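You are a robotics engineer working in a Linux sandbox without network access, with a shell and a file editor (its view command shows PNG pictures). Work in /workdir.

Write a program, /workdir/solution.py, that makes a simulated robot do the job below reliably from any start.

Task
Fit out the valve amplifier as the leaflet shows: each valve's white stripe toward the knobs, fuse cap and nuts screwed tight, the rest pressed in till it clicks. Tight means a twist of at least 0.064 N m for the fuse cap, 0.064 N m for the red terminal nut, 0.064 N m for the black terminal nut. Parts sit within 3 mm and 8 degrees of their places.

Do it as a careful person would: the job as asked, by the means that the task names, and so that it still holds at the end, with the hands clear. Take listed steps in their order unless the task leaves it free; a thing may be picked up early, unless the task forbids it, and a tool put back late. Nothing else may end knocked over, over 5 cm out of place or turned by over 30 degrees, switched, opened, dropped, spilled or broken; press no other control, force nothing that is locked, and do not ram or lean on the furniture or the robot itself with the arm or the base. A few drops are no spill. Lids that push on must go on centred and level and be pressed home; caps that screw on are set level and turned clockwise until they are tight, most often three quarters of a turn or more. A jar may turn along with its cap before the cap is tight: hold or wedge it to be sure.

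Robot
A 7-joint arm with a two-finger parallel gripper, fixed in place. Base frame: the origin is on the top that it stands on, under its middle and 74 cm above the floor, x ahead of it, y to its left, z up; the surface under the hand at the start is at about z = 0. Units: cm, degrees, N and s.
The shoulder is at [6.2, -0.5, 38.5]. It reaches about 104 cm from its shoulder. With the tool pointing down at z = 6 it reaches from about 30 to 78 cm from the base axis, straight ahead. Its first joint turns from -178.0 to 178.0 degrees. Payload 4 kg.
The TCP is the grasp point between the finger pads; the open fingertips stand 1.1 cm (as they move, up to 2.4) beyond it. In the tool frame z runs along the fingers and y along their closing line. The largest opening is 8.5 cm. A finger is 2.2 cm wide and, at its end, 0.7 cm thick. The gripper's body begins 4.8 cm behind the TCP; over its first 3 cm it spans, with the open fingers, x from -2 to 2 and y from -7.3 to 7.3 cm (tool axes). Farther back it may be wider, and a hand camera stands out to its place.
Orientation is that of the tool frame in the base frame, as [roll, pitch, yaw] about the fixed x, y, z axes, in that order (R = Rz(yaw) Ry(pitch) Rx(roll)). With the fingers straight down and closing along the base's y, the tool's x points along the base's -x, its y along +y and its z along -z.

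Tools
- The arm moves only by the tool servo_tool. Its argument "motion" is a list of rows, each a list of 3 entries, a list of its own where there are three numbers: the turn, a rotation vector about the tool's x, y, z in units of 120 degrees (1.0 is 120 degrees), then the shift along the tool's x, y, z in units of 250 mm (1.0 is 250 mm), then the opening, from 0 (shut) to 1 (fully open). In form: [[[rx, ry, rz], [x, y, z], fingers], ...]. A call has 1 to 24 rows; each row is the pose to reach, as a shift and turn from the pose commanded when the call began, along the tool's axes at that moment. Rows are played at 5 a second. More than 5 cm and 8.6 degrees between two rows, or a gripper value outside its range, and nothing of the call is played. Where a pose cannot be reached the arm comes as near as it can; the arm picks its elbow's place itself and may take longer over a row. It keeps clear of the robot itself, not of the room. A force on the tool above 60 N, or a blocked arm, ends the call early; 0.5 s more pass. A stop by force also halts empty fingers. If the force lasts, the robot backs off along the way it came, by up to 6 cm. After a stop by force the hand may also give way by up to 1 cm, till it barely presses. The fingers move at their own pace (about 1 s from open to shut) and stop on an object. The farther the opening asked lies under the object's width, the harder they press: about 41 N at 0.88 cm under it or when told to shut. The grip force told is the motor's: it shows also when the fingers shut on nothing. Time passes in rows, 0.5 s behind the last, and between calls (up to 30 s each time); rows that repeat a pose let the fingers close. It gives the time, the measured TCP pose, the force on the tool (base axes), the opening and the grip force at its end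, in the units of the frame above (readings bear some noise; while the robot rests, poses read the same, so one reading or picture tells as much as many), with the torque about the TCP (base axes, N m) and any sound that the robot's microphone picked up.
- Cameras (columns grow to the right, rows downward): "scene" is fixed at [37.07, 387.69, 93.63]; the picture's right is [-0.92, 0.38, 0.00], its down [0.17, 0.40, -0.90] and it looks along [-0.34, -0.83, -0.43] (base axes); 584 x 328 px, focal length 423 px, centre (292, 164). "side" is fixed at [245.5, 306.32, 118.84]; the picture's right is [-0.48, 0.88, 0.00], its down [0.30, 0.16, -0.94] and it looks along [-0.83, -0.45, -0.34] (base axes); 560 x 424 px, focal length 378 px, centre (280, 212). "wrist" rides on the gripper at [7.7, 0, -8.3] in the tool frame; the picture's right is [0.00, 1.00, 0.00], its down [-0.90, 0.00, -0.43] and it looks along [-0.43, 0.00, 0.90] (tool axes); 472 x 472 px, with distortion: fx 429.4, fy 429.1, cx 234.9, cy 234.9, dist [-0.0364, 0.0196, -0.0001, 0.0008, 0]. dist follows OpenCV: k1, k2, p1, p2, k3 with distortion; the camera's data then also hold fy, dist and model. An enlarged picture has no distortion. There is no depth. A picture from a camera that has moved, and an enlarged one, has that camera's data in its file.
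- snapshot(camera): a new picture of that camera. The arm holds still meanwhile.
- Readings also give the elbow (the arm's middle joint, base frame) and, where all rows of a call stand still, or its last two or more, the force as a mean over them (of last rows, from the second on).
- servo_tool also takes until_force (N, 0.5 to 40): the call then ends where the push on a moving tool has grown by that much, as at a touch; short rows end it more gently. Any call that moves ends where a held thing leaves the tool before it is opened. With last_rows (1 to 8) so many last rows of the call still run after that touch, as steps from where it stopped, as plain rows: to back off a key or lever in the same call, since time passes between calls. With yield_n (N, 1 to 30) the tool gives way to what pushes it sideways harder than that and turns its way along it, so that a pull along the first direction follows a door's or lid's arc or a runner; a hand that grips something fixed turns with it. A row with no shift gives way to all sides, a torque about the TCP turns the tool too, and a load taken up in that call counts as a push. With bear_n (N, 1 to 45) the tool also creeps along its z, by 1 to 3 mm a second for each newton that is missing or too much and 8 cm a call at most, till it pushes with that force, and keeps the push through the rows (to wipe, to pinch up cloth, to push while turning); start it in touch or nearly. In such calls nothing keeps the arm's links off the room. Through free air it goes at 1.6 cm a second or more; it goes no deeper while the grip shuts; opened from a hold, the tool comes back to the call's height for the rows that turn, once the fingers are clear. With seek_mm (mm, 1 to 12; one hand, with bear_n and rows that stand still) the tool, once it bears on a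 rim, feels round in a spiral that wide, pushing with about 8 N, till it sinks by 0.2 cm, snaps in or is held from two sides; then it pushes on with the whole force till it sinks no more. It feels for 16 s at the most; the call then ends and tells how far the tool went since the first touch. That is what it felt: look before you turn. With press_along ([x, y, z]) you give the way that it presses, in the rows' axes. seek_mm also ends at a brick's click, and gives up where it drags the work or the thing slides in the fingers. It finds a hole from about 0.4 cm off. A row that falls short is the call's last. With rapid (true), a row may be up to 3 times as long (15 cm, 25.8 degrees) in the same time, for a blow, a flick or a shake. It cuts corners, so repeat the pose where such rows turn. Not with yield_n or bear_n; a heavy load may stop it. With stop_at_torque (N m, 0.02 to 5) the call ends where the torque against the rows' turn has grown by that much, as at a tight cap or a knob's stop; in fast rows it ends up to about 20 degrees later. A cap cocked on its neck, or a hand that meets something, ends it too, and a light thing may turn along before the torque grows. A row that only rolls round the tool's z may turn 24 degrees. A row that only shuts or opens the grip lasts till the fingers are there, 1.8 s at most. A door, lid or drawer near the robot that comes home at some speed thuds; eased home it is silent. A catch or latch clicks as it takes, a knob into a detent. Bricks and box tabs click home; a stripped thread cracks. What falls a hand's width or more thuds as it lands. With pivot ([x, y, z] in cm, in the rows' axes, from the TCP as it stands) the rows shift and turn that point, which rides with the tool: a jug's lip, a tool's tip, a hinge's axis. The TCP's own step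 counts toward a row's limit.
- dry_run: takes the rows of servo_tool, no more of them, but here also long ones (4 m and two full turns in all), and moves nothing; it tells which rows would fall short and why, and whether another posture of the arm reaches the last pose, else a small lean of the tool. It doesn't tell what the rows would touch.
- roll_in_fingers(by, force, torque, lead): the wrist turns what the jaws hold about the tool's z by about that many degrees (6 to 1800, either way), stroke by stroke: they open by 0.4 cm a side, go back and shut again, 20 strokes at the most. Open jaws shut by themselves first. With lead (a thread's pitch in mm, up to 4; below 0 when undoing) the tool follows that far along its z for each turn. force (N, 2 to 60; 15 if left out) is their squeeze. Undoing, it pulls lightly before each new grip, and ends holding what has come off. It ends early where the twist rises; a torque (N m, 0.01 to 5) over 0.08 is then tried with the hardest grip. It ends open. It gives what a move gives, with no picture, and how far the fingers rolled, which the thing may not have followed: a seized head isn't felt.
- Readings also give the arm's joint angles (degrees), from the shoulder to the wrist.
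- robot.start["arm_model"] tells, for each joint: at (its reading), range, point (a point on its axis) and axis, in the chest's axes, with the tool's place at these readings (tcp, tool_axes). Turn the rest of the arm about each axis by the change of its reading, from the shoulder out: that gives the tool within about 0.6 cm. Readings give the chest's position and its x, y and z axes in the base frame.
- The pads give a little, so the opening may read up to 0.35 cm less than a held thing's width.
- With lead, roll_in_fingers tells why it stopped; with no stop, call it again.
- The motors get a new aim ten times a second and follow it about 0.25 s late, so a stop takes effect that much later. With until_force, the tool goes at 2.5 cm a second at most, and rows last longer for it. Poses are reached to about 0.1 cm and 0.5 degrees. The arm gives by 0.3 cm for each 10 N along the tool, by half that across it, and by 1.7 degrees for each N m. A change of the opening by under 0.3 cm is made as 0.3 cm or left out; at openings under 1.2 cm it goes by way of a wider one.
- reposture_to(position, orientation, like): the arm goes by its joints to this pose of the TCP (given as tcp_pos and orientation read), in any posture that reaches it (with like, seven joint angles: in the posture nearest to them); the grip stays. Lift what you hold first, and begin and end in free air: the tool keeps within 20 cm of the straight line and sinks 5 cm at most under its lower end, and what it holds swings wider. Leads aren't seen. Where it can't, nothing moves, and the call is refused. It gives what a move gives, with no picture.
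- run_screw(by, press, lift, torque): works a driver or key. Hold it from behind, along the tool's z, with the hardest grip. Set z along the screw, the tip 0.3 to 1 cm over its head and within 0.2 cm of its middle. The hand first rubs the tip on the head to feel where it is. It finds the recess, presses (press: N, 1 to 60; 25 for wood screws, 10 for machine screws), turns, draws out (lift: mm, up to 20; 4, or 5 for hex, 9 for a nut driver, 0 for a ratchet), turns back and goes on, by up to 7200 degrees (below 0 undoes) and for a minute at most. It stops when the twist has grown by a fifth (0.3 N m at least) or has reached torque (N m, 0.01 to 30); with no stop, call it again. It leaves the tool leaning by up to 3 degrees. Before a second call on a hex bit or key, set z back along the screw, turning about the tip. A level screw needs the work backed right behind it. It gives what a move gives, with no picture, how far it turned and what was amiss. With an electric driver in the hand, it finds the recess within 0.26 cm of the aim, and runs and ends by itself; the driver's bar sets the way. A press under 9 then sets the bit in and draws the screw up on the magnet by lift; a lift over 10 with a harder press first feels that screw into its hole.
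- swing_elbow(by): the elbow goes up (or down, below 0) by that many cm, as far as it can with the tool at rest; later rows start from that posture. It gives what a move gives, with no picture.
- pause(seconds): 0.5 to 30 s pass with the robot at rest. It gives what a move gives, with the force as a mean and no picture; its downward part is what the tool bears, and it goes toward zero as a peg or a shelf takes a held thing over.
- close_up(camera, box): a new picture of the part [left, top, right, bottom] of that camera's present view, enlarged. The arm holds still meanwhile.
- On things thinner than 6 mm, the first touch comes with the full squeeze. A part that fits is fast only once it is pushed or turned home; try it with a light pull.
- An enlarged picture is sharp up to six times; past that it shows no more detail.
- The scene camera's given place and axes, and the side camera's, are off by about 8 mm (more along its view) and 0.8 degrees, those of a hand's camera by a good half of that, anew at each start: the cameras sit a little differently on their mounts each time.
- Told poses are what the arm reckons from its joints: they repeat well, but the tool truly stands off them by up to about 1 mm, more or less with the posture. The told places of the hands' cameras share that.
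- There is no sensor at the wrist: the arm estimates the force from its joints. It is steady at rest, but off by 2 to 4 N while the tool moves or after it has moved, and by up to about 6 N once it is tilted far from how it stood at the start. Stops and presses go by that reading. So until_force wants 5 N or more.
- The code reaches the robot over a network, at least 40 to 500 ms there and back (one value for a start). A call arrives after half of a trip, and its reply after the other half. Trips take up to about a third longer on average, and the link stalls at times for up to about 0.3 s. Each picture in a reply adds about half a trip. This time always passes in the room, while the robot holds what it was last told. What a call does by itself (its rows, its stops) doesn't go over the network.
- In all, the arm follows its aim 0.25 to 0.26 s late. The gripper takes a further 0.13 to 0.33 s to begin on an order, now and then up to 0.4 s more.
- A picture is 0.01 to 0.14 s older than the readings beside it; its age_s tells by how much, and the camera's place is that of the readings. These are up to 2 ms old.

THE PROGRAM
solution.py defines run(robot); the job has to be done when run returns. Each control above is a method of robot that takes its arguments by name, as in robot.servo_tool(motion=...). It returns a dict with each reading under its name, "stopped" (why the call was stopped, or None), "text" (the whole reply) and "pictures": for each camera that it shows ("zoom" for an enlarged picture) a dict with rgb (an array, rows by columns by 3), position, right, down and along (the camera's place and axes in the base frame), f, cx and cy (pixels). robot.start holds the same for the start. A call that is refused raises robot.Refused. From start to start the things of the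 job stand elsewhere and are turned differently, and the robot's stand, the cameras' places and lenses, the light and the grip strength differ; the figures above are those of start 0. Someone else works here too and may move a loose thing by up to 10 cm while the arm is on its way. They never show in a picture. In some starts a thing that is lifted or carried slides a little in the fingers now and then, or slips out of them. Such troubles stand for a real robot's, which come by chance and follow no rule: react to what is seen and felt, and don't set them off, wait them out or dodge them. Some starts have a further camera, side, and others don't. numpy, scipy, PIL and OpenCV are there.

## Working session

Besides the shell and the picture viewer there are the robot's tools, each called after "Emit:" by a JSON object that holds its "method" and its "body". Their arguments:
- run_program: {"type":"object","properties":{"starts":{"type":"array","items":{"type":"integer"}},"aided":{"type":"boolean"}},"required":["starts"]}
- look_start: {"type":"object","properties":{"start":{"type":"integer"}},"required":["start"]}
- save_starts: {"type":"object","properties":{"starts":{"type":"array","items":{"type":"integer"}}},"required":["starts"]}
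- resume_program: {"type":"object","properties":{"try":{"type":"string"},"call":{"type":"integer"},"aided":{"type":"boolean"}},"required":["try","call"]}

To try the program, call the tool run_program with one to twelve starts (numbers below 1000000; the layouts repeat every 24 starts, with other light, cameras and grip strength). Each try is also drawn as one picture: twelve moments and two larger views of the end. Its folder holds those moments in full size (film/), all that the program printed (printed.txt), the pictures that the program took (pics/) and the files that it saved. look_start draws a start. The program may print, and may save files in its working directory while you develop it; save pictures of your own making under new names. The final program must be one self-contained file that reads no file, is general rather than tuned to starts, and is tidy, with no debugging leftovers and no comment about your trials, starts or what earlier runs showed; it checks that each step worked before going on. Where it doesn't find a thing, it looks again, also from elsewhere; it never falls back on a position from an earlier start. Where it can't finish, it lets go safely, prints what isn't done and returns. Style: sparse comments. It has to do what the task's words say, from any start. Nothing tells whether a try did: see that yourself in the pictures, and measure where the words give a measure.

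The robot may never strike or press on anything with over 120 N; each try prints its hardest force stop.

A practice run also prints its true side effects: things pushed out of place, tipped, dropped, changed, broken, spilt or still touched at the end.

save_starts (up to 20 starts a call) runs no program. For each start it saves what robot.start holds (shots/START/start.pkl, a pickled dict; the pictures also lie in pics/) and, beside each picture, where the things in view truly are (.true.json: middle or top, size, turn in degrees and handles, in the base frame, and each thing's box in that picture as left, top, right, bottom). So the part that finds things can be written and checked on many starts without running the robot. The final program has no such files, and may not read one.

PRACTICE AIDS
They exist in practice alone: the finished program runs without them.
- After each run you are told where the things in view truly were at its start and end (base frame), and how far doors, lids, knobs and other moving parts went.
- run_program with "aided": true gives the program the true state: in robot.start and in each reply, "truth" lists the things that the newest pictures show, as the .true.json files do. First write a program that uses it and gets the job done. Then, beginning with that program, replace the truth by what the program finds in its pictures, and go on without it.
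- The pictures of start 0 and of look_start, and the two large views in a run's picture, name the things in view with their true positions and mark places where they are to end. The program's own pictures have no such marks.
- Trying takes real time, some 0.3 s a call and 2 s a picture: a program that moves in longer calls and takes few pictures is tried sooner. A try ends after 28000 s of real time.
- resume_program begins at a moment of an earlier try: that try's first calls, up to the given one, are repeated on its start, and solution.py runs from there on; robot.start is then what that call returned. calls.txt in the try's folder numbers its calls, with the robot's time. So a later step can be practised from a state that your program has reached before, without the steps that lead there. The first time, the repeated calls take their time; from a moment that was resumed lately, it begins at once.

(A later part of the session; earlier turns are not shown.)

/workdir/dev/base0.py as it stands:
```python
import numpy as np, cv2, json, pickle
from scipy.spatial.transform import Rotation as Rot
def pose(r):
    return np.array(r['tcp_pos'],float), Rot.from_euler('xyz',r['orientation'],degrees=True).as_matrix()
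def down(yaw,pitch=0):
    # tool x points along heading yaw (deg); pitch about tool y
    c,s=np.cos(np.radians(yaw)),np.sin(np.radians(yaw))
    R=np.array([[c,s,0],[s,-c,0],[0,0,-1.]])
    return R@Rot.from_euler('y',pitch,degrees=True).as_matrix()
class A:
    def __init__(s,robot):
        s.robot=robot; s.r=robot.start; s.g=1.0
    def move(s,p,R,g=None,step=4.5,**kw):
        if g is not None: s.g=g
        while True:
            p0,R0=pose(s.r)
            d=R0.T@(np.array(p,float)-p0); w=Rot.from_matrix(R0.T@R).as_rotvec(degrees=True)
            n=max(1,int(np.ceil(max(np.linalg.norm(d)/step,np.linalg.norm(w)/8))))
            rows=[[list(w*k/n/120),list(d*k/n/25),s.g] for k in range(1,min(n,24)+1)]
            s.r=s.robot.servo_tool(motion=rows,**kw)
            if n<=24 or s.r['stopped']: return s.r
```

```bash
cd /workdir; ls runs/003_start1 runs/003_start1/*; cat runs/003_start1/calls.txt; head -c 3000 runs/003_start1/printed.txt
```

```text
runs/003_start1/calls.txt
runs/003_start1/film.png
runs/003_start1/printed.txt
runs/003_start1/solution.py

runs/003_start1:
calls.txt
film
film.png
pics
printed.txt
solution.py

runs/003_start1/film:
00_0s.png
01_0s.png
02_0s.png
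03_5s.png
04_5s.png
05_5s.png
06_5s.png
07_5s.png
08_5s.png
09_9s.png
10_9s.png
11_9s.png

runs/003_start1/pics:
000_scene.json
000_scene.png
000_side.json
000_side.png
000_wrist.json
000_wrist.png
003_wrist.json
003_wrist.png
004_zoom.json
004_zoom.png
006_zoom.json
006_zoom.png
007_zoom.json
007_zoom.png
008_zoom.json
008_zoom.png
009_zoom.json
009_zoom.png
010_zoom.json
010_zoom.png
012_wrist.json
012_wrist.png
1 2.4 s servo_tool
2 4.8 s servo_tool
3 5.0 s snapshot
4 5.2 s close_up
5 5.5 s close_up
6 5.8 s close_up
7 6.0 s close_up
8 6.3 s close_up
9 6.5 s close_up
10 8.7 s servo_tool
11 8.9 s snapshot
time_s: 2.4
tcp_pos: [42.08, 18.97, 37.96]
orientation: [180.0, -0.1, 180.0]
contact_force: [0.0, -0.5, -0.6]
ft_torque: [0.08, -0.11, -0.18]
opening: 8.53
grip_force: 0.0
joint angles: [-16.0, 28.8, -66.7, 92.2, 27.0, 77.2, 125.6]
elbow: [24.68, -6.3, 75.6]
joints allow a turn about the tool's z of: [330.0, -80.0]
chest position: [0.0, -0.01, 38.49]
chest axes: [[1.0, 0.0, 0.0], [0.0, 1.0, 0.0], [0.0, 0.0, 1.0]] dict_keys([])
time_s: 4.8
tcp_pos: [39.93, 19.06, 38.02]
orientation: [179.9, 30.0, 180.0]
contact_force: [0.2, -1.0, -1.1]
ft_torque: [0.21, 0.01, -0.03]
opening: 8.53
grip_force: 0.0
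joint angles: [-25.5, 1.8, -71.1, 119.5, 34.2, 43.0, 112.7]
elbow: [6.19, -1.19, 80.61]
joints allow a turn about the tool's z of: [290.0, -100.0]
chest position: [0.0, -0.01, 38.49]
chest axes: [[1.0, 0.0, 0.0], [0.0, 1.0, 0.0], [0.0, 0.0, 1.0]]
2.71 times; it has an f, cx and cy of its own
{'position': array([29.17, 19.07, 41.22]), 'right': array([ 0.,  1., -0.]), 'down': array([ 0.566 , -0.    ,  0.8244]), 'along': array([ 0.8244,  0.    , -0.566 ]), 'f': 1162.0, 'cx': -176.5, 'cy': 95.9, 'age_s': 0.123} (472, 472, 3)
time_s: 8.7
tcp_pos: [38.02, 18.96, 32.01]
orientation: [179.9, -25.0, 179.9]
contact_force: [0.5, -1.2, -0.2]
ft_torque: [0.3, 0.31, -0.09]
opening: 8.53
grip_force: 0.0
joint angles: [-11.1, 45.2, -62.6, 86.5, 20.4, 88.1, 126.9]
elbow: [34.7, -6.59, 68.49]
joints allow a turn about the tool's z of: [360.0, -80.0]
chest position: [0.0, -0.01, 38.49]
chest axes: [[1.0, 0.0, 0.0], [0.0, 1.0, 0.0], [0.0, 0.0, 1.0]]
[{"name": "fuse", "centre": [34.4, 42.2, 1.6], "size": [0.6, 0.6, 3.2], "yaw": -90.0, "tilt": 0, "foot_top_z": [0.0, 3.2]}, {"name": "transformer cover", "centre": [53.0, -15.5, 2.9], "size": [5.6, 6.0, 5.8], "yaw": -14.0, "tilt": 0, "foot_top_z": [0.0, 5.8]}, {"name": "transformer cover", "centre": [43.2, -19.8, 2.9], "size": [5.6, 6.0, 5.8], "yaw": -57.0, "tilt": 0, "foot_top_z": [0.0, 5.8]}, {"name": "capacitor", "centre": [45.4, -0.3, 1.8], "size": [3.5, 3.5, 6.2], "yaw": -89.0, "tilt": 90, "foot_top_z": [0.0, 3.5]}, {"name": "lamp lens", "centre": [24.5, 39.5, 0.8], "size": [1.8, 1.8, 1.5], "yaw": -165.0, "tilt": 0, "foot_top_z": [0.0, 1.5]}, {"name": "small knob", "centre": [15.1, 4.1, 0.9], "size": [2.4, 2.4, 1.8], "yaw": 168.0, "tilt": 0, "foot_top_z": [0.0, 1.8]}, {"name": "small valve", "centre": [35.9, 60.5, 1.4], "size": [2.9, 2.9, 8.4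], "yaw": 78.0, "tilt": 91, "foot_top_z": [-0.4, 3.2]}, {"name": "valve shield", "centre": [55.3, 50.8, 2.1], "size": [4.1, 4.1, 9.8], "yaw": -116.0, "tilt": 90, "foot_top_z": [0.0, 4.1]}, {"name": "valve shield", "centre": [1.6, 29.9, 2.1], "size": [4.1, 4.1, 9.8], "yaw": 121.0, "tilt": 90, "foot_top_z": [0.0, 4.1]}, {"name": "medium valve", "centre": [26.9, 57.0, 2.0], "size": [3.8, 3.6, 10.0], "yaw": -87.0, "tilt": 94, "foot_top_z": [-0.2, 4.2]}, {"name": "large valve", "centre": [21.1, 48.4, 2.0], "size": [4.5, 4.3, 11.7], "yaw": -132.0, "tilt": 86, "foot_top_z": [-0.5, 4.6]}, {"name"
```

View /workdir/runs/003_start1/film.png

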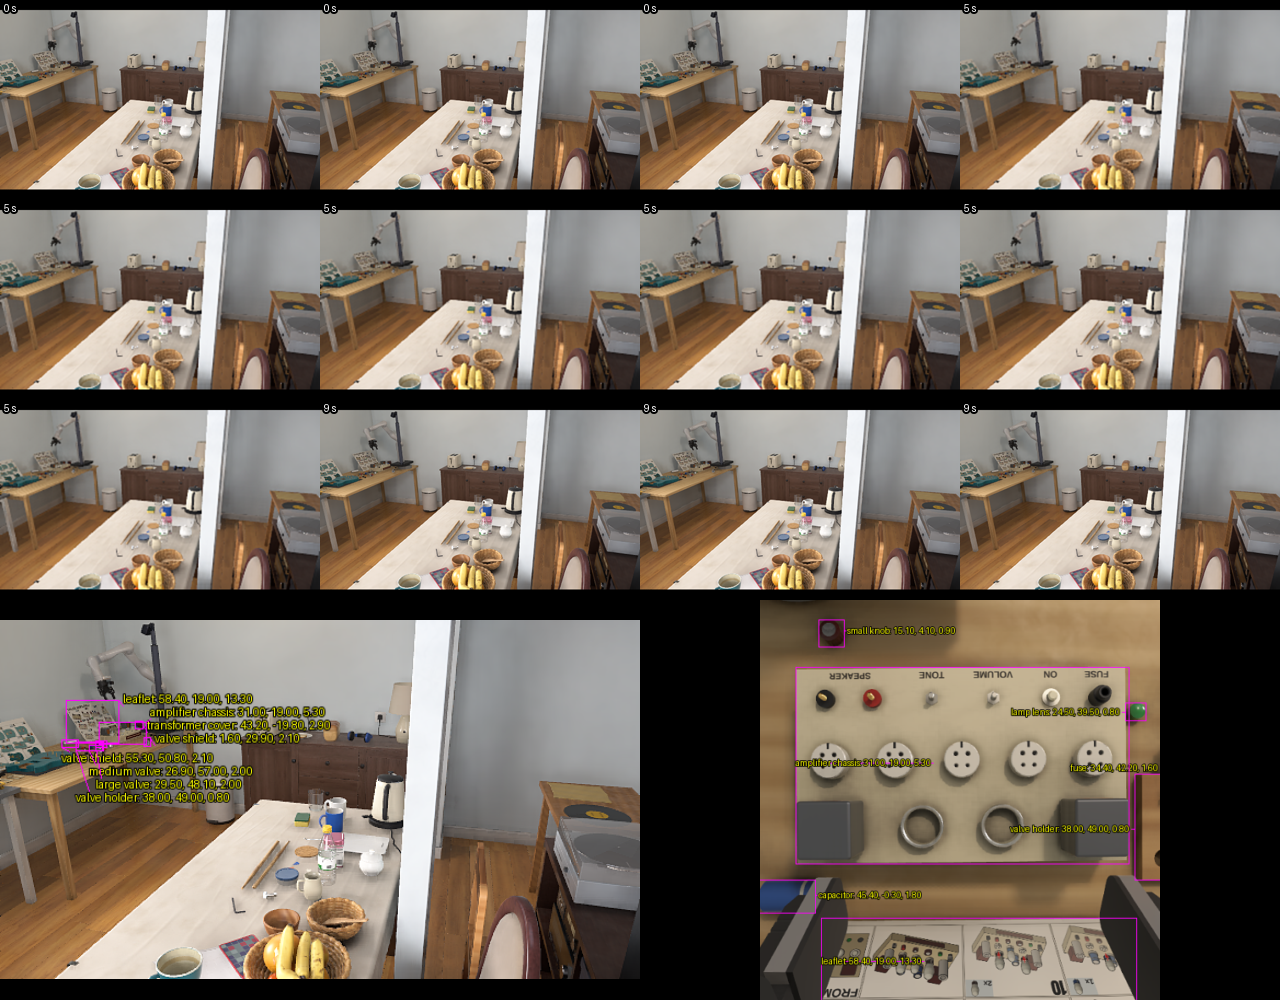

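```bash
cd /workdir; python3 -c "
import cv2,numpy as np
p='runs/003_start1/pics/'
f=lambda n:cv2.imread(p+n+'.png')
m=np.vstack([np.hstack([f('004_zoom'),f('006_zoom'),f('007_zoom')]),np.hstack([f('008_zoom'),f('009_zoom'),f('010_zoom')])])
cv2.imwrite('pics/leaf.png',m[::-1,::-1])
"
```

```text
(no output)
```

View /workdir/pics/leaf.png

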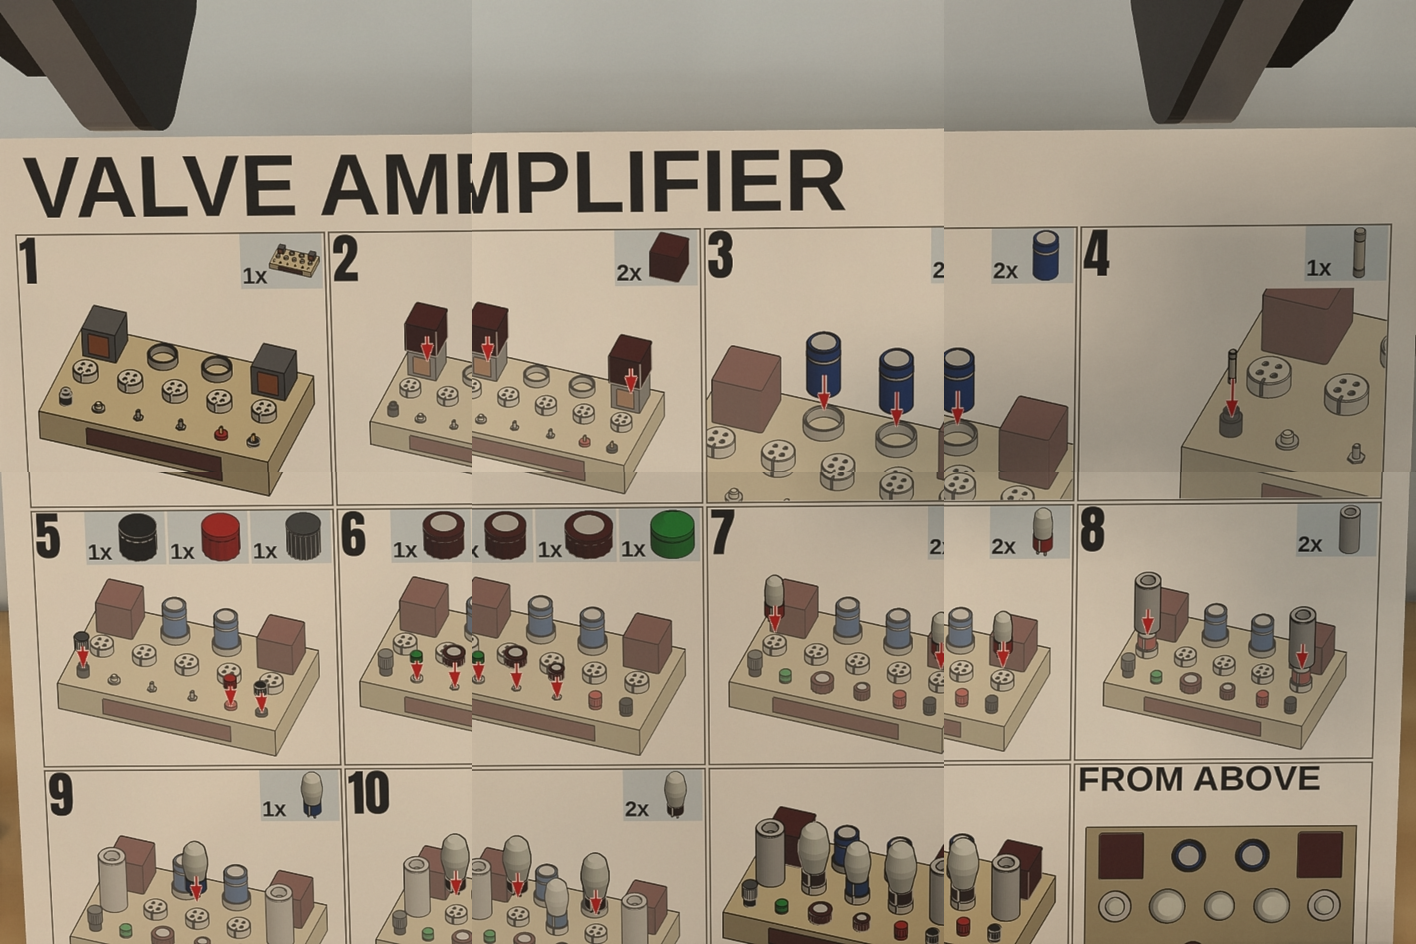

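```bash
cd /workdir; cat dev/base0.py > solution.py; cat >> solution.py <<'EOF'
def run(robot):
    a=A(robot)
    out=[]
    def rec(r,cam='wrist'):
        out.append(dict(pic=r['pictures'][cam],truth=r.get('truth'),tcp=r['tcp_pos'],ori=r['orientation'],q=r['joint angles']))
    p,R=pose(a.r)
    a.move([p[0],p[1],45],R)
    az0=np.degrees(np.arctan2(p[1],p[0]-6))
    azs=[-100,-60,-20,20,60,100]
    if az0>0: azs=azs[::-1]
    for az in azs:
        c,s=np.cos(np.radians(az)),np.sin(np.radians(az))
        try:
            a.r=robot.reposture_to(position=[6+40*c,40*s,52],orientation=list(Rot.from_matrix(down(180+az,25)).as_euler('xyz',degrees=True)),like=[-az,10,0,80,0,110,90])
        except robot.Refused as e:
            print('refused',e); continue
        print(az,a.r['tcp_pos'],a.r['orientation'],a.r['joint angles'])
        rec(robot.snapshot(camera='wrist'))
    pickle.dump(out,open('survey.pkl','wb'))
    for cam in robot.start['pictures']:
        if cam=='scene': robot.close_up(camera=cam,box=[20,0,200,140])
        if cam=='side': robot.close_up(camera=cam,box=[20,100,200,280])
EOF
```

```text
(no output)
```

Emit:
{"method": "run_program", "body": {"starts": [0], "aided": true}}

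```text
start 0: the program ran to its end; ended at 4 s after 9 calls; force stops 0; side effects: none; picture: runs/004_start0/film.png
truly, at the start (base frame, cm): fuse middle [47.1, 5.5, 1.6], turned -135.0 degrees; transformer cover middle [15.4, -35.3, 2.9], turned -49.0 degrees; small valve middle [62.5, 18.8, 1.4], turned -2.0 degrees; small valve middle [73.5, 5.9, 1.4], turned -126.0 degrees; valve shield middle [19.7, 8.4, 2.1], turned 17.0 degrees; valve shield middle [35.9, 18.4, 2.1], turned 38.0 degrees; medium valve middle [49.9, -6.9, 1.8], turned -84.0 degrees; large valve middle [65.5, 12.7, 5.9], turned 139.0 degrees; large valve middle [51.8, 19.7, 2.0], turned -84.0 degrees; valve holder middle [54.5, 7.8, 0.8], turned -135.0 degrees; leaflet middle [47.6, -27.8, 13.3], turned -135.0 degrees; thumb wheel middle [68.9, 13.8, 0.4], turned -135.0 degrees; amplifier chassis middle [28.3, -8.5, 5.3], turned -135.0 degrees; tailpiece middle [70.9, 19.9, 0.6], turned -135.0 degrees
truly, at the end (base frame, cm): fuse middle [47.1, 5.5, 1.6], turned -135.0 degrees; transformer cover middle [25.6, -44.2, 2.9], turned -113.0 degrees; transformer cover middle [15.4, -35.3, 2.9], turned -49.0 degrees; capacitor middle [6.2, -17.4, 1.8], turned -60.0 degrees; small valve middle [62.5, 18.8, 1.4], turned -2.0 degrees; small valve middle [73.5, 5.9, 1.4], turned -126.0 degrees; valve shield middle [19.7, 8.4, 2.1], turned 17.0 degrees; valve shield middle [35.9, 18.4, 2.1], turned 38.0 degrees; medium valve middle [49.9, -6.9, 1.8], turned -84.0 degrees; large valve middle [65.5, 12.7, 5.9], turned 139.0 degrees; large valve middle [51.8, 19.7, 2.0], turned -84.0 degrees; leaflet middle [47.6, -27.8, 13.3], turned -135.0 degrees
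refused it found no way there; nothing moved
refused it found no way there; nothing moved
refused it found no way there; nothing moved
refused it found no way there; nothing moved
refused it found no way there; nothing moved
refused it found no way there; nothing moved
```

```bash
cd /workdir; cat dev/base0.py > solution.py; cat >> solution.py <<'EOF'
def run(robot):
    a=A(robot)
    out=[]
    def rec(r,cam='wrist'):
        out.append(dict(pic=r['pictures'][cam],truth=r.get('truth'),tcp=r['tcp_pos'],ori=r['orientation'],q=r['joint angles']))
    p,R=pose(a.r)
    a.move([p[0],p[1],40],R)
    az0=np.degrees(np.arctan2(p[1],p[0]-6))
    azs=[-100,-60,-20,20,60,100]
    if az0>0: azs=azs[::-1]
    cur=az0
    for az in azs:
      for z in np.linspace(cur,az,int(abs(az-cur)/45)+2)[1:]:
        c,s=np.cos(np.radians(z)),np.sin(np.radians(z))
        a.move([6+34*c,34*s,46],down(180+z,20))
      cur=az
      print(az,a.r['tcp_pos'],a.r['orientation'],a.r['joint angles'],a.r['stopped'])
      rec(robot.snapshot(camera='wrist'))
    pickle.dump(out,open('survey.pkl','wb'))
    for cam in robot.start['pictures']:
        if cam=='scene': robot.close_up(camera=cam,box=[20,0,200,140])
        if cam=='side': robot.close_up(camera=cam,box=[20,100,200,280])
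EOF
```

```text
(no output)
```

Emit:
{"method": "run_program", "body": {"starts": [0], "aided": true}}

```text
start 0: the program crashed; ended at 9 s after 5 calls; force stops 0; side effects: none; picture: runs/005_start0/film.png
truly, at the start (base frame, cm): fuse middle [47.1, 5.5, 1.6], turned -135.0 degrees; transformer cover middle [15.4, -35.3, 2.9], turned -49.0 degrees; small valve middle [62.5, 18.8, 1.4], turned -2.0 degrees; small valve middle [73.5, 5.9, 1.4], turned -126.0 degrees; valve shield middle [19.7, 8.4, 2.1], turned 17.0 degrees; valve shield middle [35.9, 18.4, 2.1], turned 38.0 degrees; medium valve middle [49.9, -6.9, 1.8], turned -84.0 degrees; large valve middle [65.5, 12.7, 5.9], turned 139.0 degrees; large valve middle [51.8, 19.7, 2.0], turned -84.0 degrees; valve holder middle [54.5, 7.8, 0.8], turned -135.0 degrees; leaflet middle [47.6, -27.8, 13.3], turned -135.0 degrees; thumb wheel middle [68.9, 13.8, 0.4], turned -135.0 degrees; amplifier chassis middle [28.3, -8.5, 5.3], turned -135.0 degrees; tailpiece middle [70.9, 19.9, 0.6], turned -135.0 degrees
truly, at the end (base frame, cm): transformer cover middle [25.6, -44.2, 2.9], turned -113.0 degrees; transformer cover middle [15.4, -35.3, 2.9], turned -49.0 degrees; capacitor middle [6.2, -17.4, 1.8], turned -60.0 degrees; capacitor middle [13.9, -25.9, 1.8], turned -114.0 degrees; fuse cap middle [2.8, -24.9, 1.2], turned -178.0 degrees; red terminal nut middle [-6.8, -25.0, 0.9], turned 166.0 degrees; black terminal nut middle [18.5, -53.9, 0.9], turned -139.0 degrees; large knob middle [7.6, -40.3, 0.9], turned 163.0 degrees; small knob middle [27.4, -29.0, 0.9], turned 25.0 degrees; small valve middle [73.5, 5.9, 1.4], turned -126.0 degrees; valve shield middle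 [19.7, 8.4, 2.1], turned 17.0 degrees; valve shield middle [35.9, 18.4, 2.1], turned 38.0 degrees; large valve middle [65.5, 12.7, 5.9], turned 139.0 degrees; large valve middle [51.8, 19.7, 2.0], turned -84.0 degrees
-100 [7.72, -31.77, 46.1] [179.7, -20.1, 91.6] [-39.9, 27.9, 77.2, 83.2, -17.9, 108.1, -151.5] stopped in row 5: the arm was blocked (forearm on something outside); the commanded pose is now the measured one
Traceback (most recent call last):
  File "solution.py", line 39, in run
    rec(robot.snapshot(camera='wrist'))
    ~~~^^^^^^^^^^^^^^^^^^^^^^^^^^^^^^^^
  File "solution.py", line 26, in rec
    out.append(dict(pic=r['pictures'][cam],truth=r.get('truth'),tcp=r['tcp_pos'],ori=r['orientation'],q=r['joint angles']))
                                                                    ~^^^^^^^^^^^
KeyError: 'tcp_pos'
```

```bash
cd /workdir; ls runs/005_start0/*; cat runs/005_start0/calls.txt; cat > solution.py <<'EOF'
def run(robot):
    r=robot.close_up(camera='scene',box=[30,0,190,110]); print(r.keys())
    robot.close_up(camera='side',box=[20,90,200,270])
EOF
```

```text
runs/005_start0/calls.txt
runs/005_start0/film.png
runs/005_start0/printed.txt
runs/005_start0/solution.py

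runs/005_start0/film:
00_0s.png
01_0s.png
02_0s.png
03_5s.png
04_5s.png
05_5s.png
06_5s.png
07_5s.png
08_5s.png
09_9s.png
10_9s.png
11_9s.png

runs/005_start0/pics:
000_scene.json
000_scene.png
000_side.json
000_side.png
000_wrist.json
000_wrist.png
006_wrist.json
006_wrist.png
1 1.3 s servo_tool
2 3.5 s servo_tool
3 5.4 s servo_tool
4 7.9 s servo_tool
5 8.2 s snapshot
```

Emit:
{"method": "run_program", "body": {"starts": [1]}}

```text
start 1: the program ran to its end; ended at 1 s after 2 calls; force stops 0; side effects: none; picture: runs/006_start1/film.png
truly, at the start (base frame, cm): transformer cover middle [53.0, -15.5, 2.9], turned -14.0 degrees; transformer cover middle [43.2, -19.8, 2.9], turned -57.0 degrees; capacitor middle [45.4, -0.3, 1.8], turned -89.0 degrees; small valve middle [35.9, 60.5, 1.4], turned 78.0 degrees; valve shield middle [55.3, 50.8, 2.1], turned -116.0 degrees; valve shield middle [1.6, 29.9, 2.1], turned 121.0 degrees; medium valve middle [26.9, 57.0, 2.0], turned -87.0 degrees; large valve middle [21.1, 48.4, 2.0], turned -132.0 degrees; large valve middle [29.5, 48.1, 2.0], turned -1.0 degrees; leaflet middle [58.4, 19.0, 13.3], turned -90.0 degrees; amplifier chassis middle [31.0, 19.0, 5.3], turned -90.0 degrees
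truly, at the end (base frame, cm): transformer cover middle [53.0, -15.5, 2.9], turned -14.0 degrees; transformer cover middle [43.2, -19.8, 2.9], turned -57.0 degrees; capacitor middle [45.4, -0.3, 1.8], turned -89.0 degrees; fuse cap middle [19.1, -14.6, 1.2], turned -160.0 degrees; small knob middle [15.1, 4.1, 0.9], turned 168.0 degrees; small valve middle [16.4, 62.4, 1.4], turned -170.0 degrees; small valve middle [35.9, 60.5, 1.4], turned 78.0 degrees; valve shield middle [55.3, 50.8, 2.1], turned -116.0 degrees; valve shield middle [1.6, 29.9, 2.1], turned 121.0 degrees; medium valve middle [26.9, 57.0, 2.0], turned -87.0 degrees; large valve middle [21.1, 48.4, 2.0], turned -132.0 degrees; large valve middle [29.5, 48.1, 2.0], turned -1.0 degrees; leaflet middle [58.4, 19.0, 13.3], turned -90.0 degrees; amplifier chassis middle [31.0, 19.0, 5.3], turned -90.0 degrees
dict_keys(['stopped', 'text', '2.98 times; it has an f, cx and cy of its own', 'pictures'])
```

View /workdir/runs/005_start0/film.png

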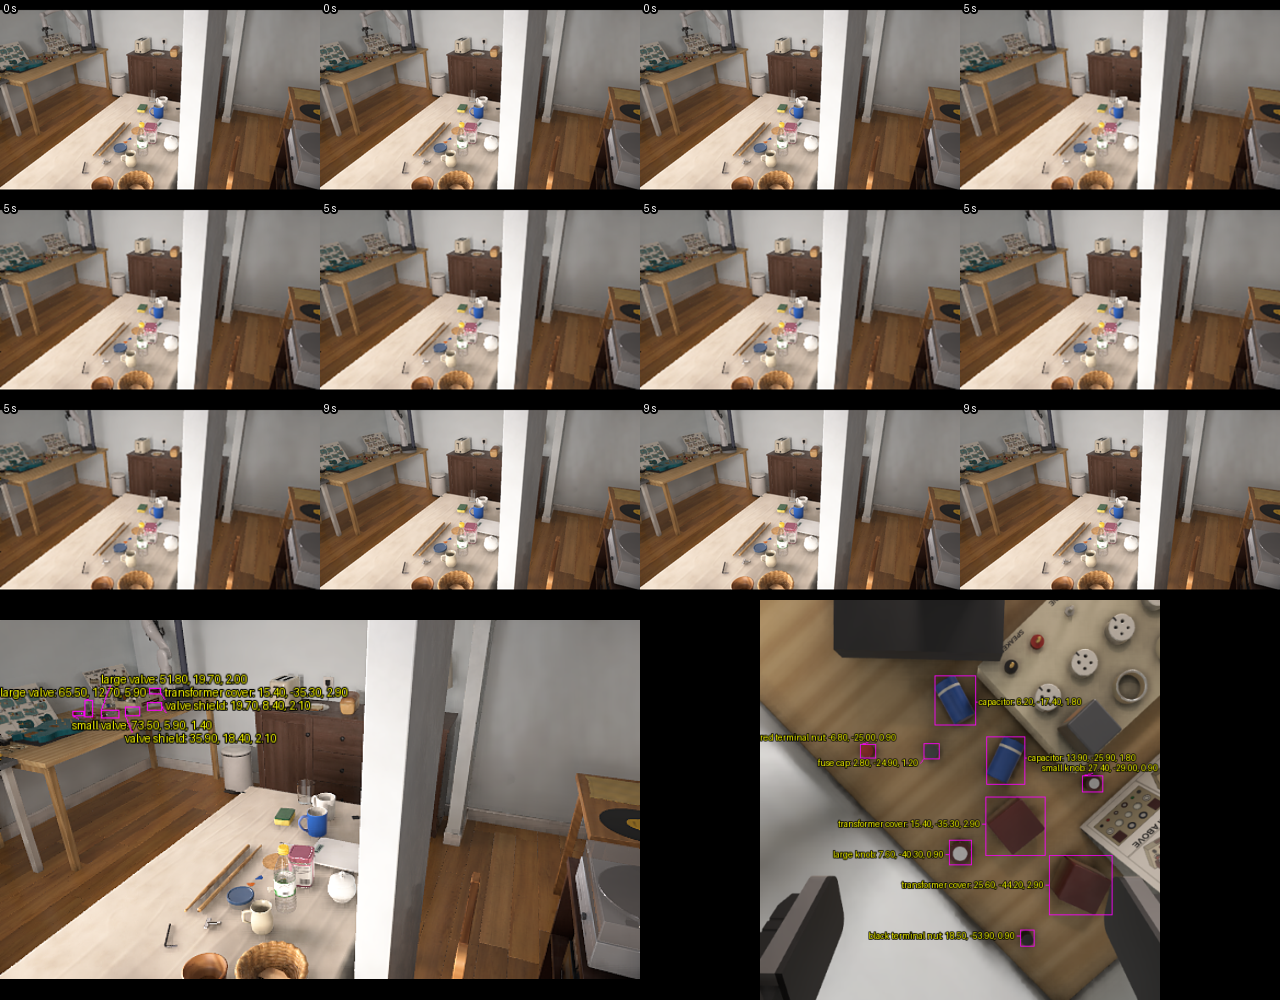

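```bash
cd /workdir; python3 -c "
import cv2,numpy as np,glob
ims=[cv2.imread(f) for f in sorted(glob.glob('runs/006_start1/pics/*zoom.png'))]
print([i.shape for i in ims])
ims=[cv2.resize(i,(int(i.shape[1]*600/i.shape[0]),600)) for i in ims]
cv2.imwrite('pics/t.png',np.hstack(ims))
"
```

```text
[(328, 584, 3), (424, 560, 3)]
```

View /workdir/pics/t.png

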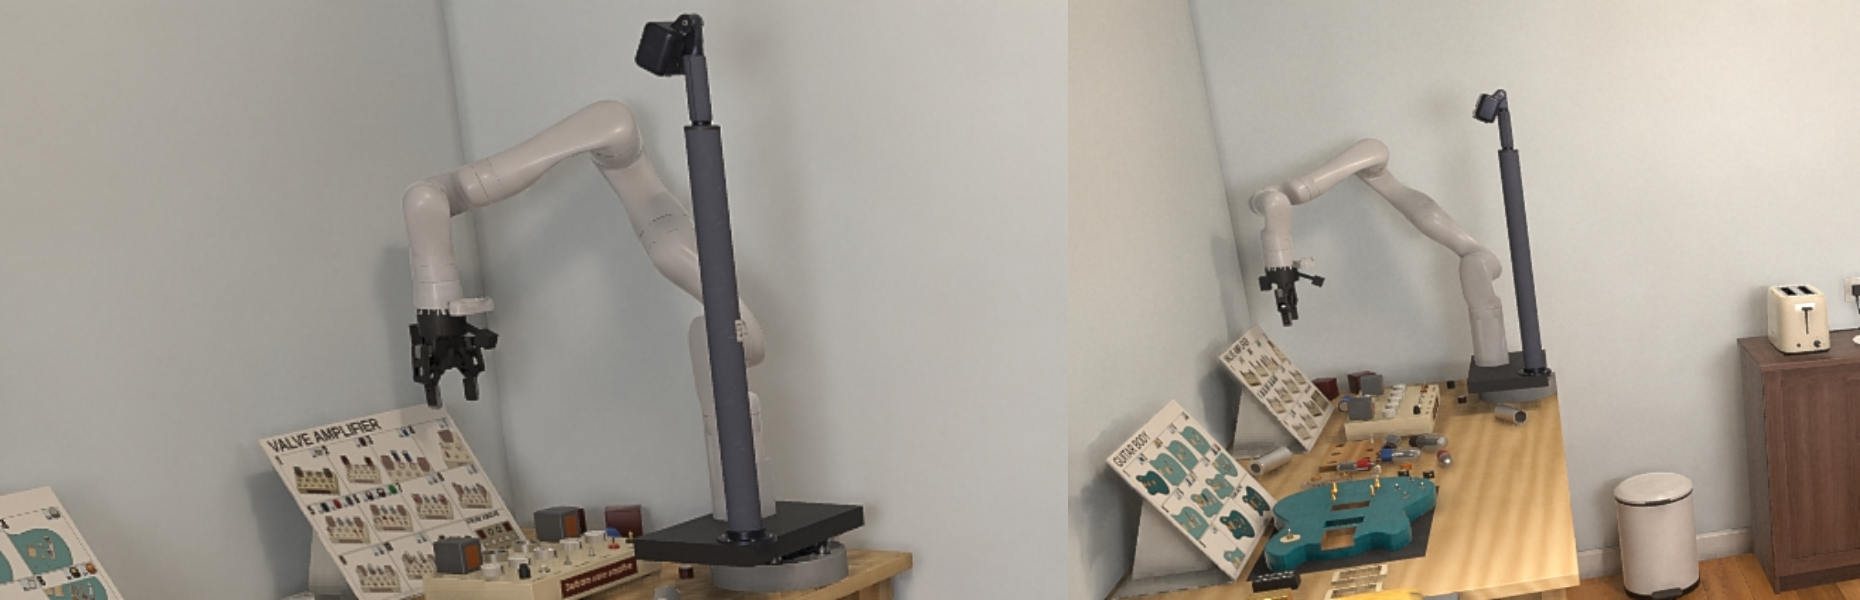

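```bash
cd /workdir
cat dev/base0.py > solution.py; cat >> solution.py <<'EOF'
def zoomat(robot,cam,P,n=6):
    c=robot.start['pictures'][cam]; d=np.array(P)-c['position']
    u=c['cx']+c['f']*d@c['right']/(d@c['along']); v=c['cy']+c['f']*d@c['down']/(d@c['along'])
    h,w=c['rgb'].shape[:2]
    return robot.close_up(camera=cam,box=[u-w/n/2,v-h/n/2,u+w/n/2,v+h/n/2])['pictures']['zoom']
def run(robot):
    a=A(robot); out=[]
    c=robot.start['pictures']['side']; print(c['position'],robot.start['pictures']['scene']['position'])
    P=np.array([40,15,32.])
    d=c['position']-P; az=np.degrees(np.arctan2(d[1],d[0]))
    for yaw,g in((az+90,1),(az,1),(az,0)):
        a.move(P,down(yaw),g); a.move(P,down(yaw),g)
        print(a.r['text'])
        out.append((zoomat(robot,'side',P+[0,0,14]),pose(a.r),a.r['joint angles']))
    out.append((zoomat(robot,'side',[0,0,15]),None,None))
    out.append((zoomat(robot,'scene',[0,0,15]),None,None))
    out.append((zoomat(robot,'side',[0,0,70],4),None,None))
    out.append((zoomat(robot,'scene',[0,0,70],4),None,None))
    a.move([36,5,32],down(10),1)
    print(a.r['text'])
    out.append((robot.snapshot(camera='wrist')['pictures']['wrist'],pose(a.r),a.r['joint angles']))
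    pickle.dump(out,open('grip.pkl','wb'))
EOF
```

```text
(no output)
```

Emit:
{"method": "run_program", "body": {"starts": [1], "aided": true}}

```text
start 1: the program crashed; ended at 10 s after 13 calls; force stops 0; side effects: none; picture: runs/007_start1/film.png
truly, at the start (base frame, cm): transformer cover middle [53.0, -15.5, 2.9], turned -14.0 degrees; transformer cover middle [43.2, -19.8, 2.9], turned -57.0 degrees; capacitor middle [45.4, -0.3, 1.8], turned -89.0 degrees; small valve middle [35.9, 60.5, 1.4], turned 78.0 degrees; valve shield middle [55.3, 50.8, 2.1], turned -116.0 degrees; valve shield middle [1.6, 29.9, 2.1], turned 121.0 degrees; medium valve middle [26.9, 57.0, 2.0], turned -87.0 degrees; large valve middle [21.1, 48.4, 2.0], turned -132.0 degrees; large valve middle [29.5, 48.1, 2.0], turned -1.0 degrees; leaflet middle [58.4, 19.0, 13.3], turned -90.0 degrees; amplifier chassis middle [31.0, 19.0, 5.3], turned -90.0 degrees
truly, at the end (base frame, cm): transformer cover middle [53.0, -15.5, 2.9], turned -14.0 degrees; transformer cover middle [43.2, -19.8, 2.9], turned -57.0 degrees; capacitor middle [45.4, -0.3, 1.8], turned -89.0 degrees; capacitor middle [41.4, -10.7, 1.8], turned -84.0 degrees; fuse cap middle [19.1, -14.6, 1.2], turned -160.0 degrees; red terminal nut middle [23.3, -8.9, 0.9], turned 118.0 degrees; black terminal nut middle [34.6, -16.0, 0.9], turned 32.0 degrees; large knob middle [30.8, -9.9, 0.9], turned 7.0 degrees; small valve middle [35.9, 60.5, 1.4], turned 78.0 degrees; valve shield middle [55.3, 50.8, 2.1], turned -116.0 degrees; valve shield middle [1.6, 29.9, 2.1], turned 121.0 degrees; medium valve middle [26.9, 57.0, 2.0], turned -87.0 degrees; large valve middle [21.1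, 48.4, 2.0], turned -132.0 degrees; large valve middle [29.5, 48.1, 2.0], turned -1.0 degrees; leaflet middle [58.4, 19.0, 13.3], turned -90.0 degrees; amplifier chassis middle [31.0, 19.0, 5.3], turned -90.0 degrees
[-11.19 351.05  90.38] [-228.1   353.96   90.32]
time_s: 2.4
tcp_pos: [40.08, 15.04, 31.95]
orientation: [180.0, 0.0, -171.5]
contact_force: [-0.5, -0.3, 0.4]
ft_torque: [0.13, -0.23, -0.17]
opening: 8.53
grip_force: 0.0
joint angles: [-24.1, 30.1, -69.5, 105.5, 30.8, 66.4, 132.5]
elbow: [24.39, -9.29, 75.21]
joints allow a turn about the tool's z of: [340.0, -80.0]
chest position: [0.0, -0.01, 38.49]
chest axes: [[1.0, 0.0, 0.0], [0.0, 1.0, 0.0], [0.0, 0.0, 1.0]]
time_s: 6.6
tcp_pos: [40.01, 14.97, 32.01]
orientation: [-180.0, -0.1, 98.8]
contact_force: [-0.8, -0.3, -1.3]
ft_torque: [0.12, -0.14, -0.34]
opening: 8.53
grip_force: 0.0
joint angles: [-10.7, 19.7, -44.6, 106.0, 15.7, 60.6, 58.7]
elbow: [19.4, -3.3, 78.22]
joints allow a turn about the tool's z of: [250.0, -170.0]
chest position: [0.0, -0.01, 38.49]
chest axes: [[1.0, 0.0, 0.0], [0.0, 1.0, 0.0], [0.0, 0.0, 1.0]]
time_s: 9.2
tcp_pos: [40.0, 14.98, 31.99]
orientation: [-180.0, 0.2, 98.8]
contact_force: [-0.6, -0.6, -1.7]
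ft_torque: [0.2, -0.13, -0.3]
opening: 0.0
grip_force: 40.8
joint angles: [-10.3, 19.8, -44.5, 106.0, 16.0, 60.7, 58.3]
elbow: [19.48, -3.2, 78.21]
joints allow a turn about the tool's z of: [250.0, -170.0]
chest position: [0.0, -0.01, 38.49]
chest axes: [[1.0, 0.0, 0.0], [0.0, 1.0, 0.0], [0.0, 0.0, 1.0]]
Traceback (most recent call last):
  File "solution.py", line 39, in run
    out.append((zoomat(robot,'scene',[0,0,70],4),None,None))
                ~~~~~~^^^^^^^^^^^^^^^^^^^^^^^^^^
  File "solution.py", line 26, in zoomat
    return robot.close_up(camera=cam,box=[u-w/n/2,v-h/n/2,u+w/n/2,v+h/n/2])['pictures']['zoom']
           ~~~~~~~~~~~~~~^^^^^^^^^^^^^^^^^^^^^^^^^^^^^^^^^^^^^^^^^^^^^^^^^^
Refused: -14.393311337994732 is not a number from 0 to 328
```

```bash
cd /workdir; ls runs/007_start1/pics; python3 -c "
import cv2,numpy as np,glob,json
fs=sorted(glob.glob('runs/007_start1/pics/*zoom.png'))
ims=[]
for k,f in enumerate(fs[:3]):
    im=cv2.imread(f); c=json.load(open(f[:-3]+'json'))
    S=2;im=cv2.resize(im,None,fx=S,fy=S,interpolation=cv2.INTER_CUBIC)
    P=np.array([40,15,32.]);d=np.array(c['position'])-P;d[2]=0;d/=np.linalg.norm(d);e=np.cross([0,0,1],d)
    def pr(X):
        q=X-c['position'];return (int(S*(c['cx']+c['f']*q@c['right']/(q@c['along']))),int(S*(c['cy']+c['f']*q@c['down']/(q@c['along']))))
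    for a in range(-15,16,5):
        for z in range(-5,36,5):
            cv2.circle(im,pr(P+e*a+[0,0,z]),2,(0,0,255) if a or z else (0,255,0),-1)
    ims.append(im[:,260:860])
cv2.imwrite('pics/t.png',np.hstack(ims))
cv2.imwrite('pics/t2.png',np.hstack([cv2.resize(cv2.imread(f),(640,int(640*cv2.imread(f).shape[0]/cv2.imread(f).shape[1])))[:359] for f in fs[3:]]))
"
```

```text
000_scene.json
000_scene.png
000_side.json
000_side.png
000_wrist.json
000_wrist.png
003_zoom.json
003_zoom.png
007_zoom.json
007_zoom.png
010_zoom.json
010_zoom.png
011_zoom.json
011_zoom.png
012_zoom.json
012_zoom.png
013_zoom.json
013_zoom.png
```

View /workdir/pics/t.png

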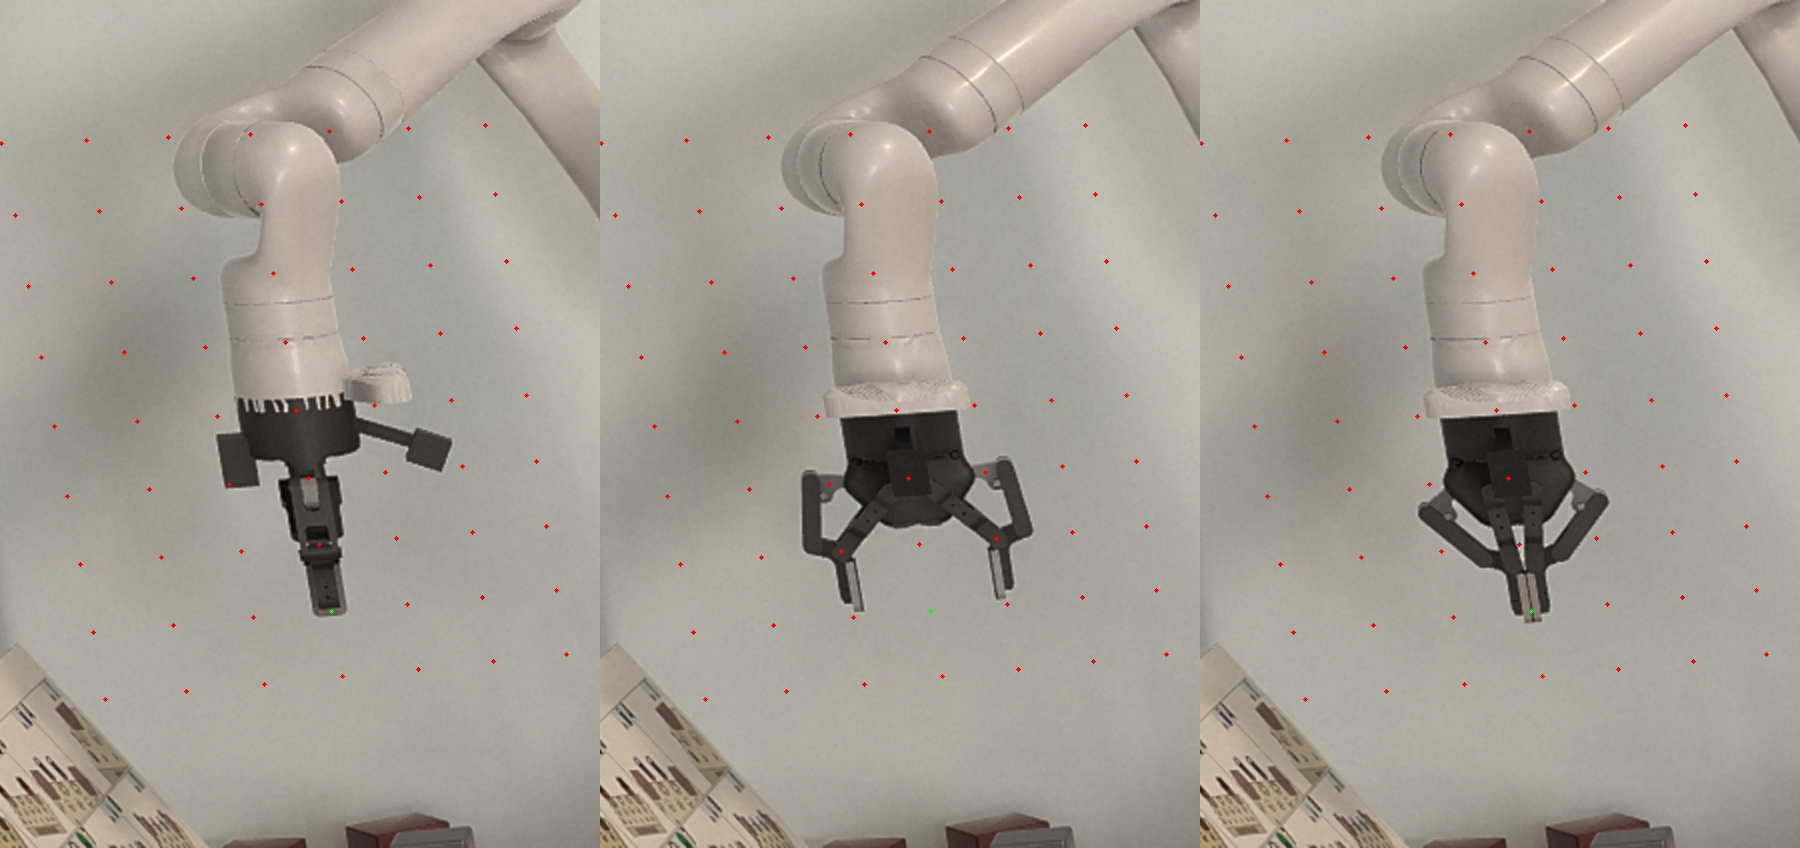

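```bash
cd /workdir; python3 -c "
import cv2,numpy as np,glob,json
fs=['runs/007_start1/pics/011_zoom.png','runs/007_start1/pics/012_zoom.png']
ims=[]
for k,f in enumerate(fs[:3]):
    im=cv2.imread(f); c=json.load(open(f[:-3]+'json'))
    S=1.6;im=cv2.resize(im,None,fx=S,fy=S,interpolation=cv2.INTER_CUBIC)
    def pr(X):
        q=np.array(X)-c['position'];return (int(S*(c['cx']+c['f']*q@c['right']/(q@c['along']))),int(S*(c['cy']+c['f']*q@c['down']/(q@c['along']))))
    for x in range(-10,16,5):
        for y in range(-20,21,10):
            cv2.circle(im,pr([x,y,10]),2,(0,0,255) if x or y else (0,255,0),-1)
            if abs(y)==20: cv2.putText(im,f'{x},{y}',pr([x,y,10]),0,.35,(0,255,255))
    for z in range(0,45,5): cv2.circle(im,pr([6,0,z]),2,(255,0,0),-1)
    ims.append(cv2.copyMakeBorder(im,0,700-im.shape[0],0,0,0))
cv2.imwrite('pics/t.png',np.hstack(ims))
"
```

```text
(no output)
```

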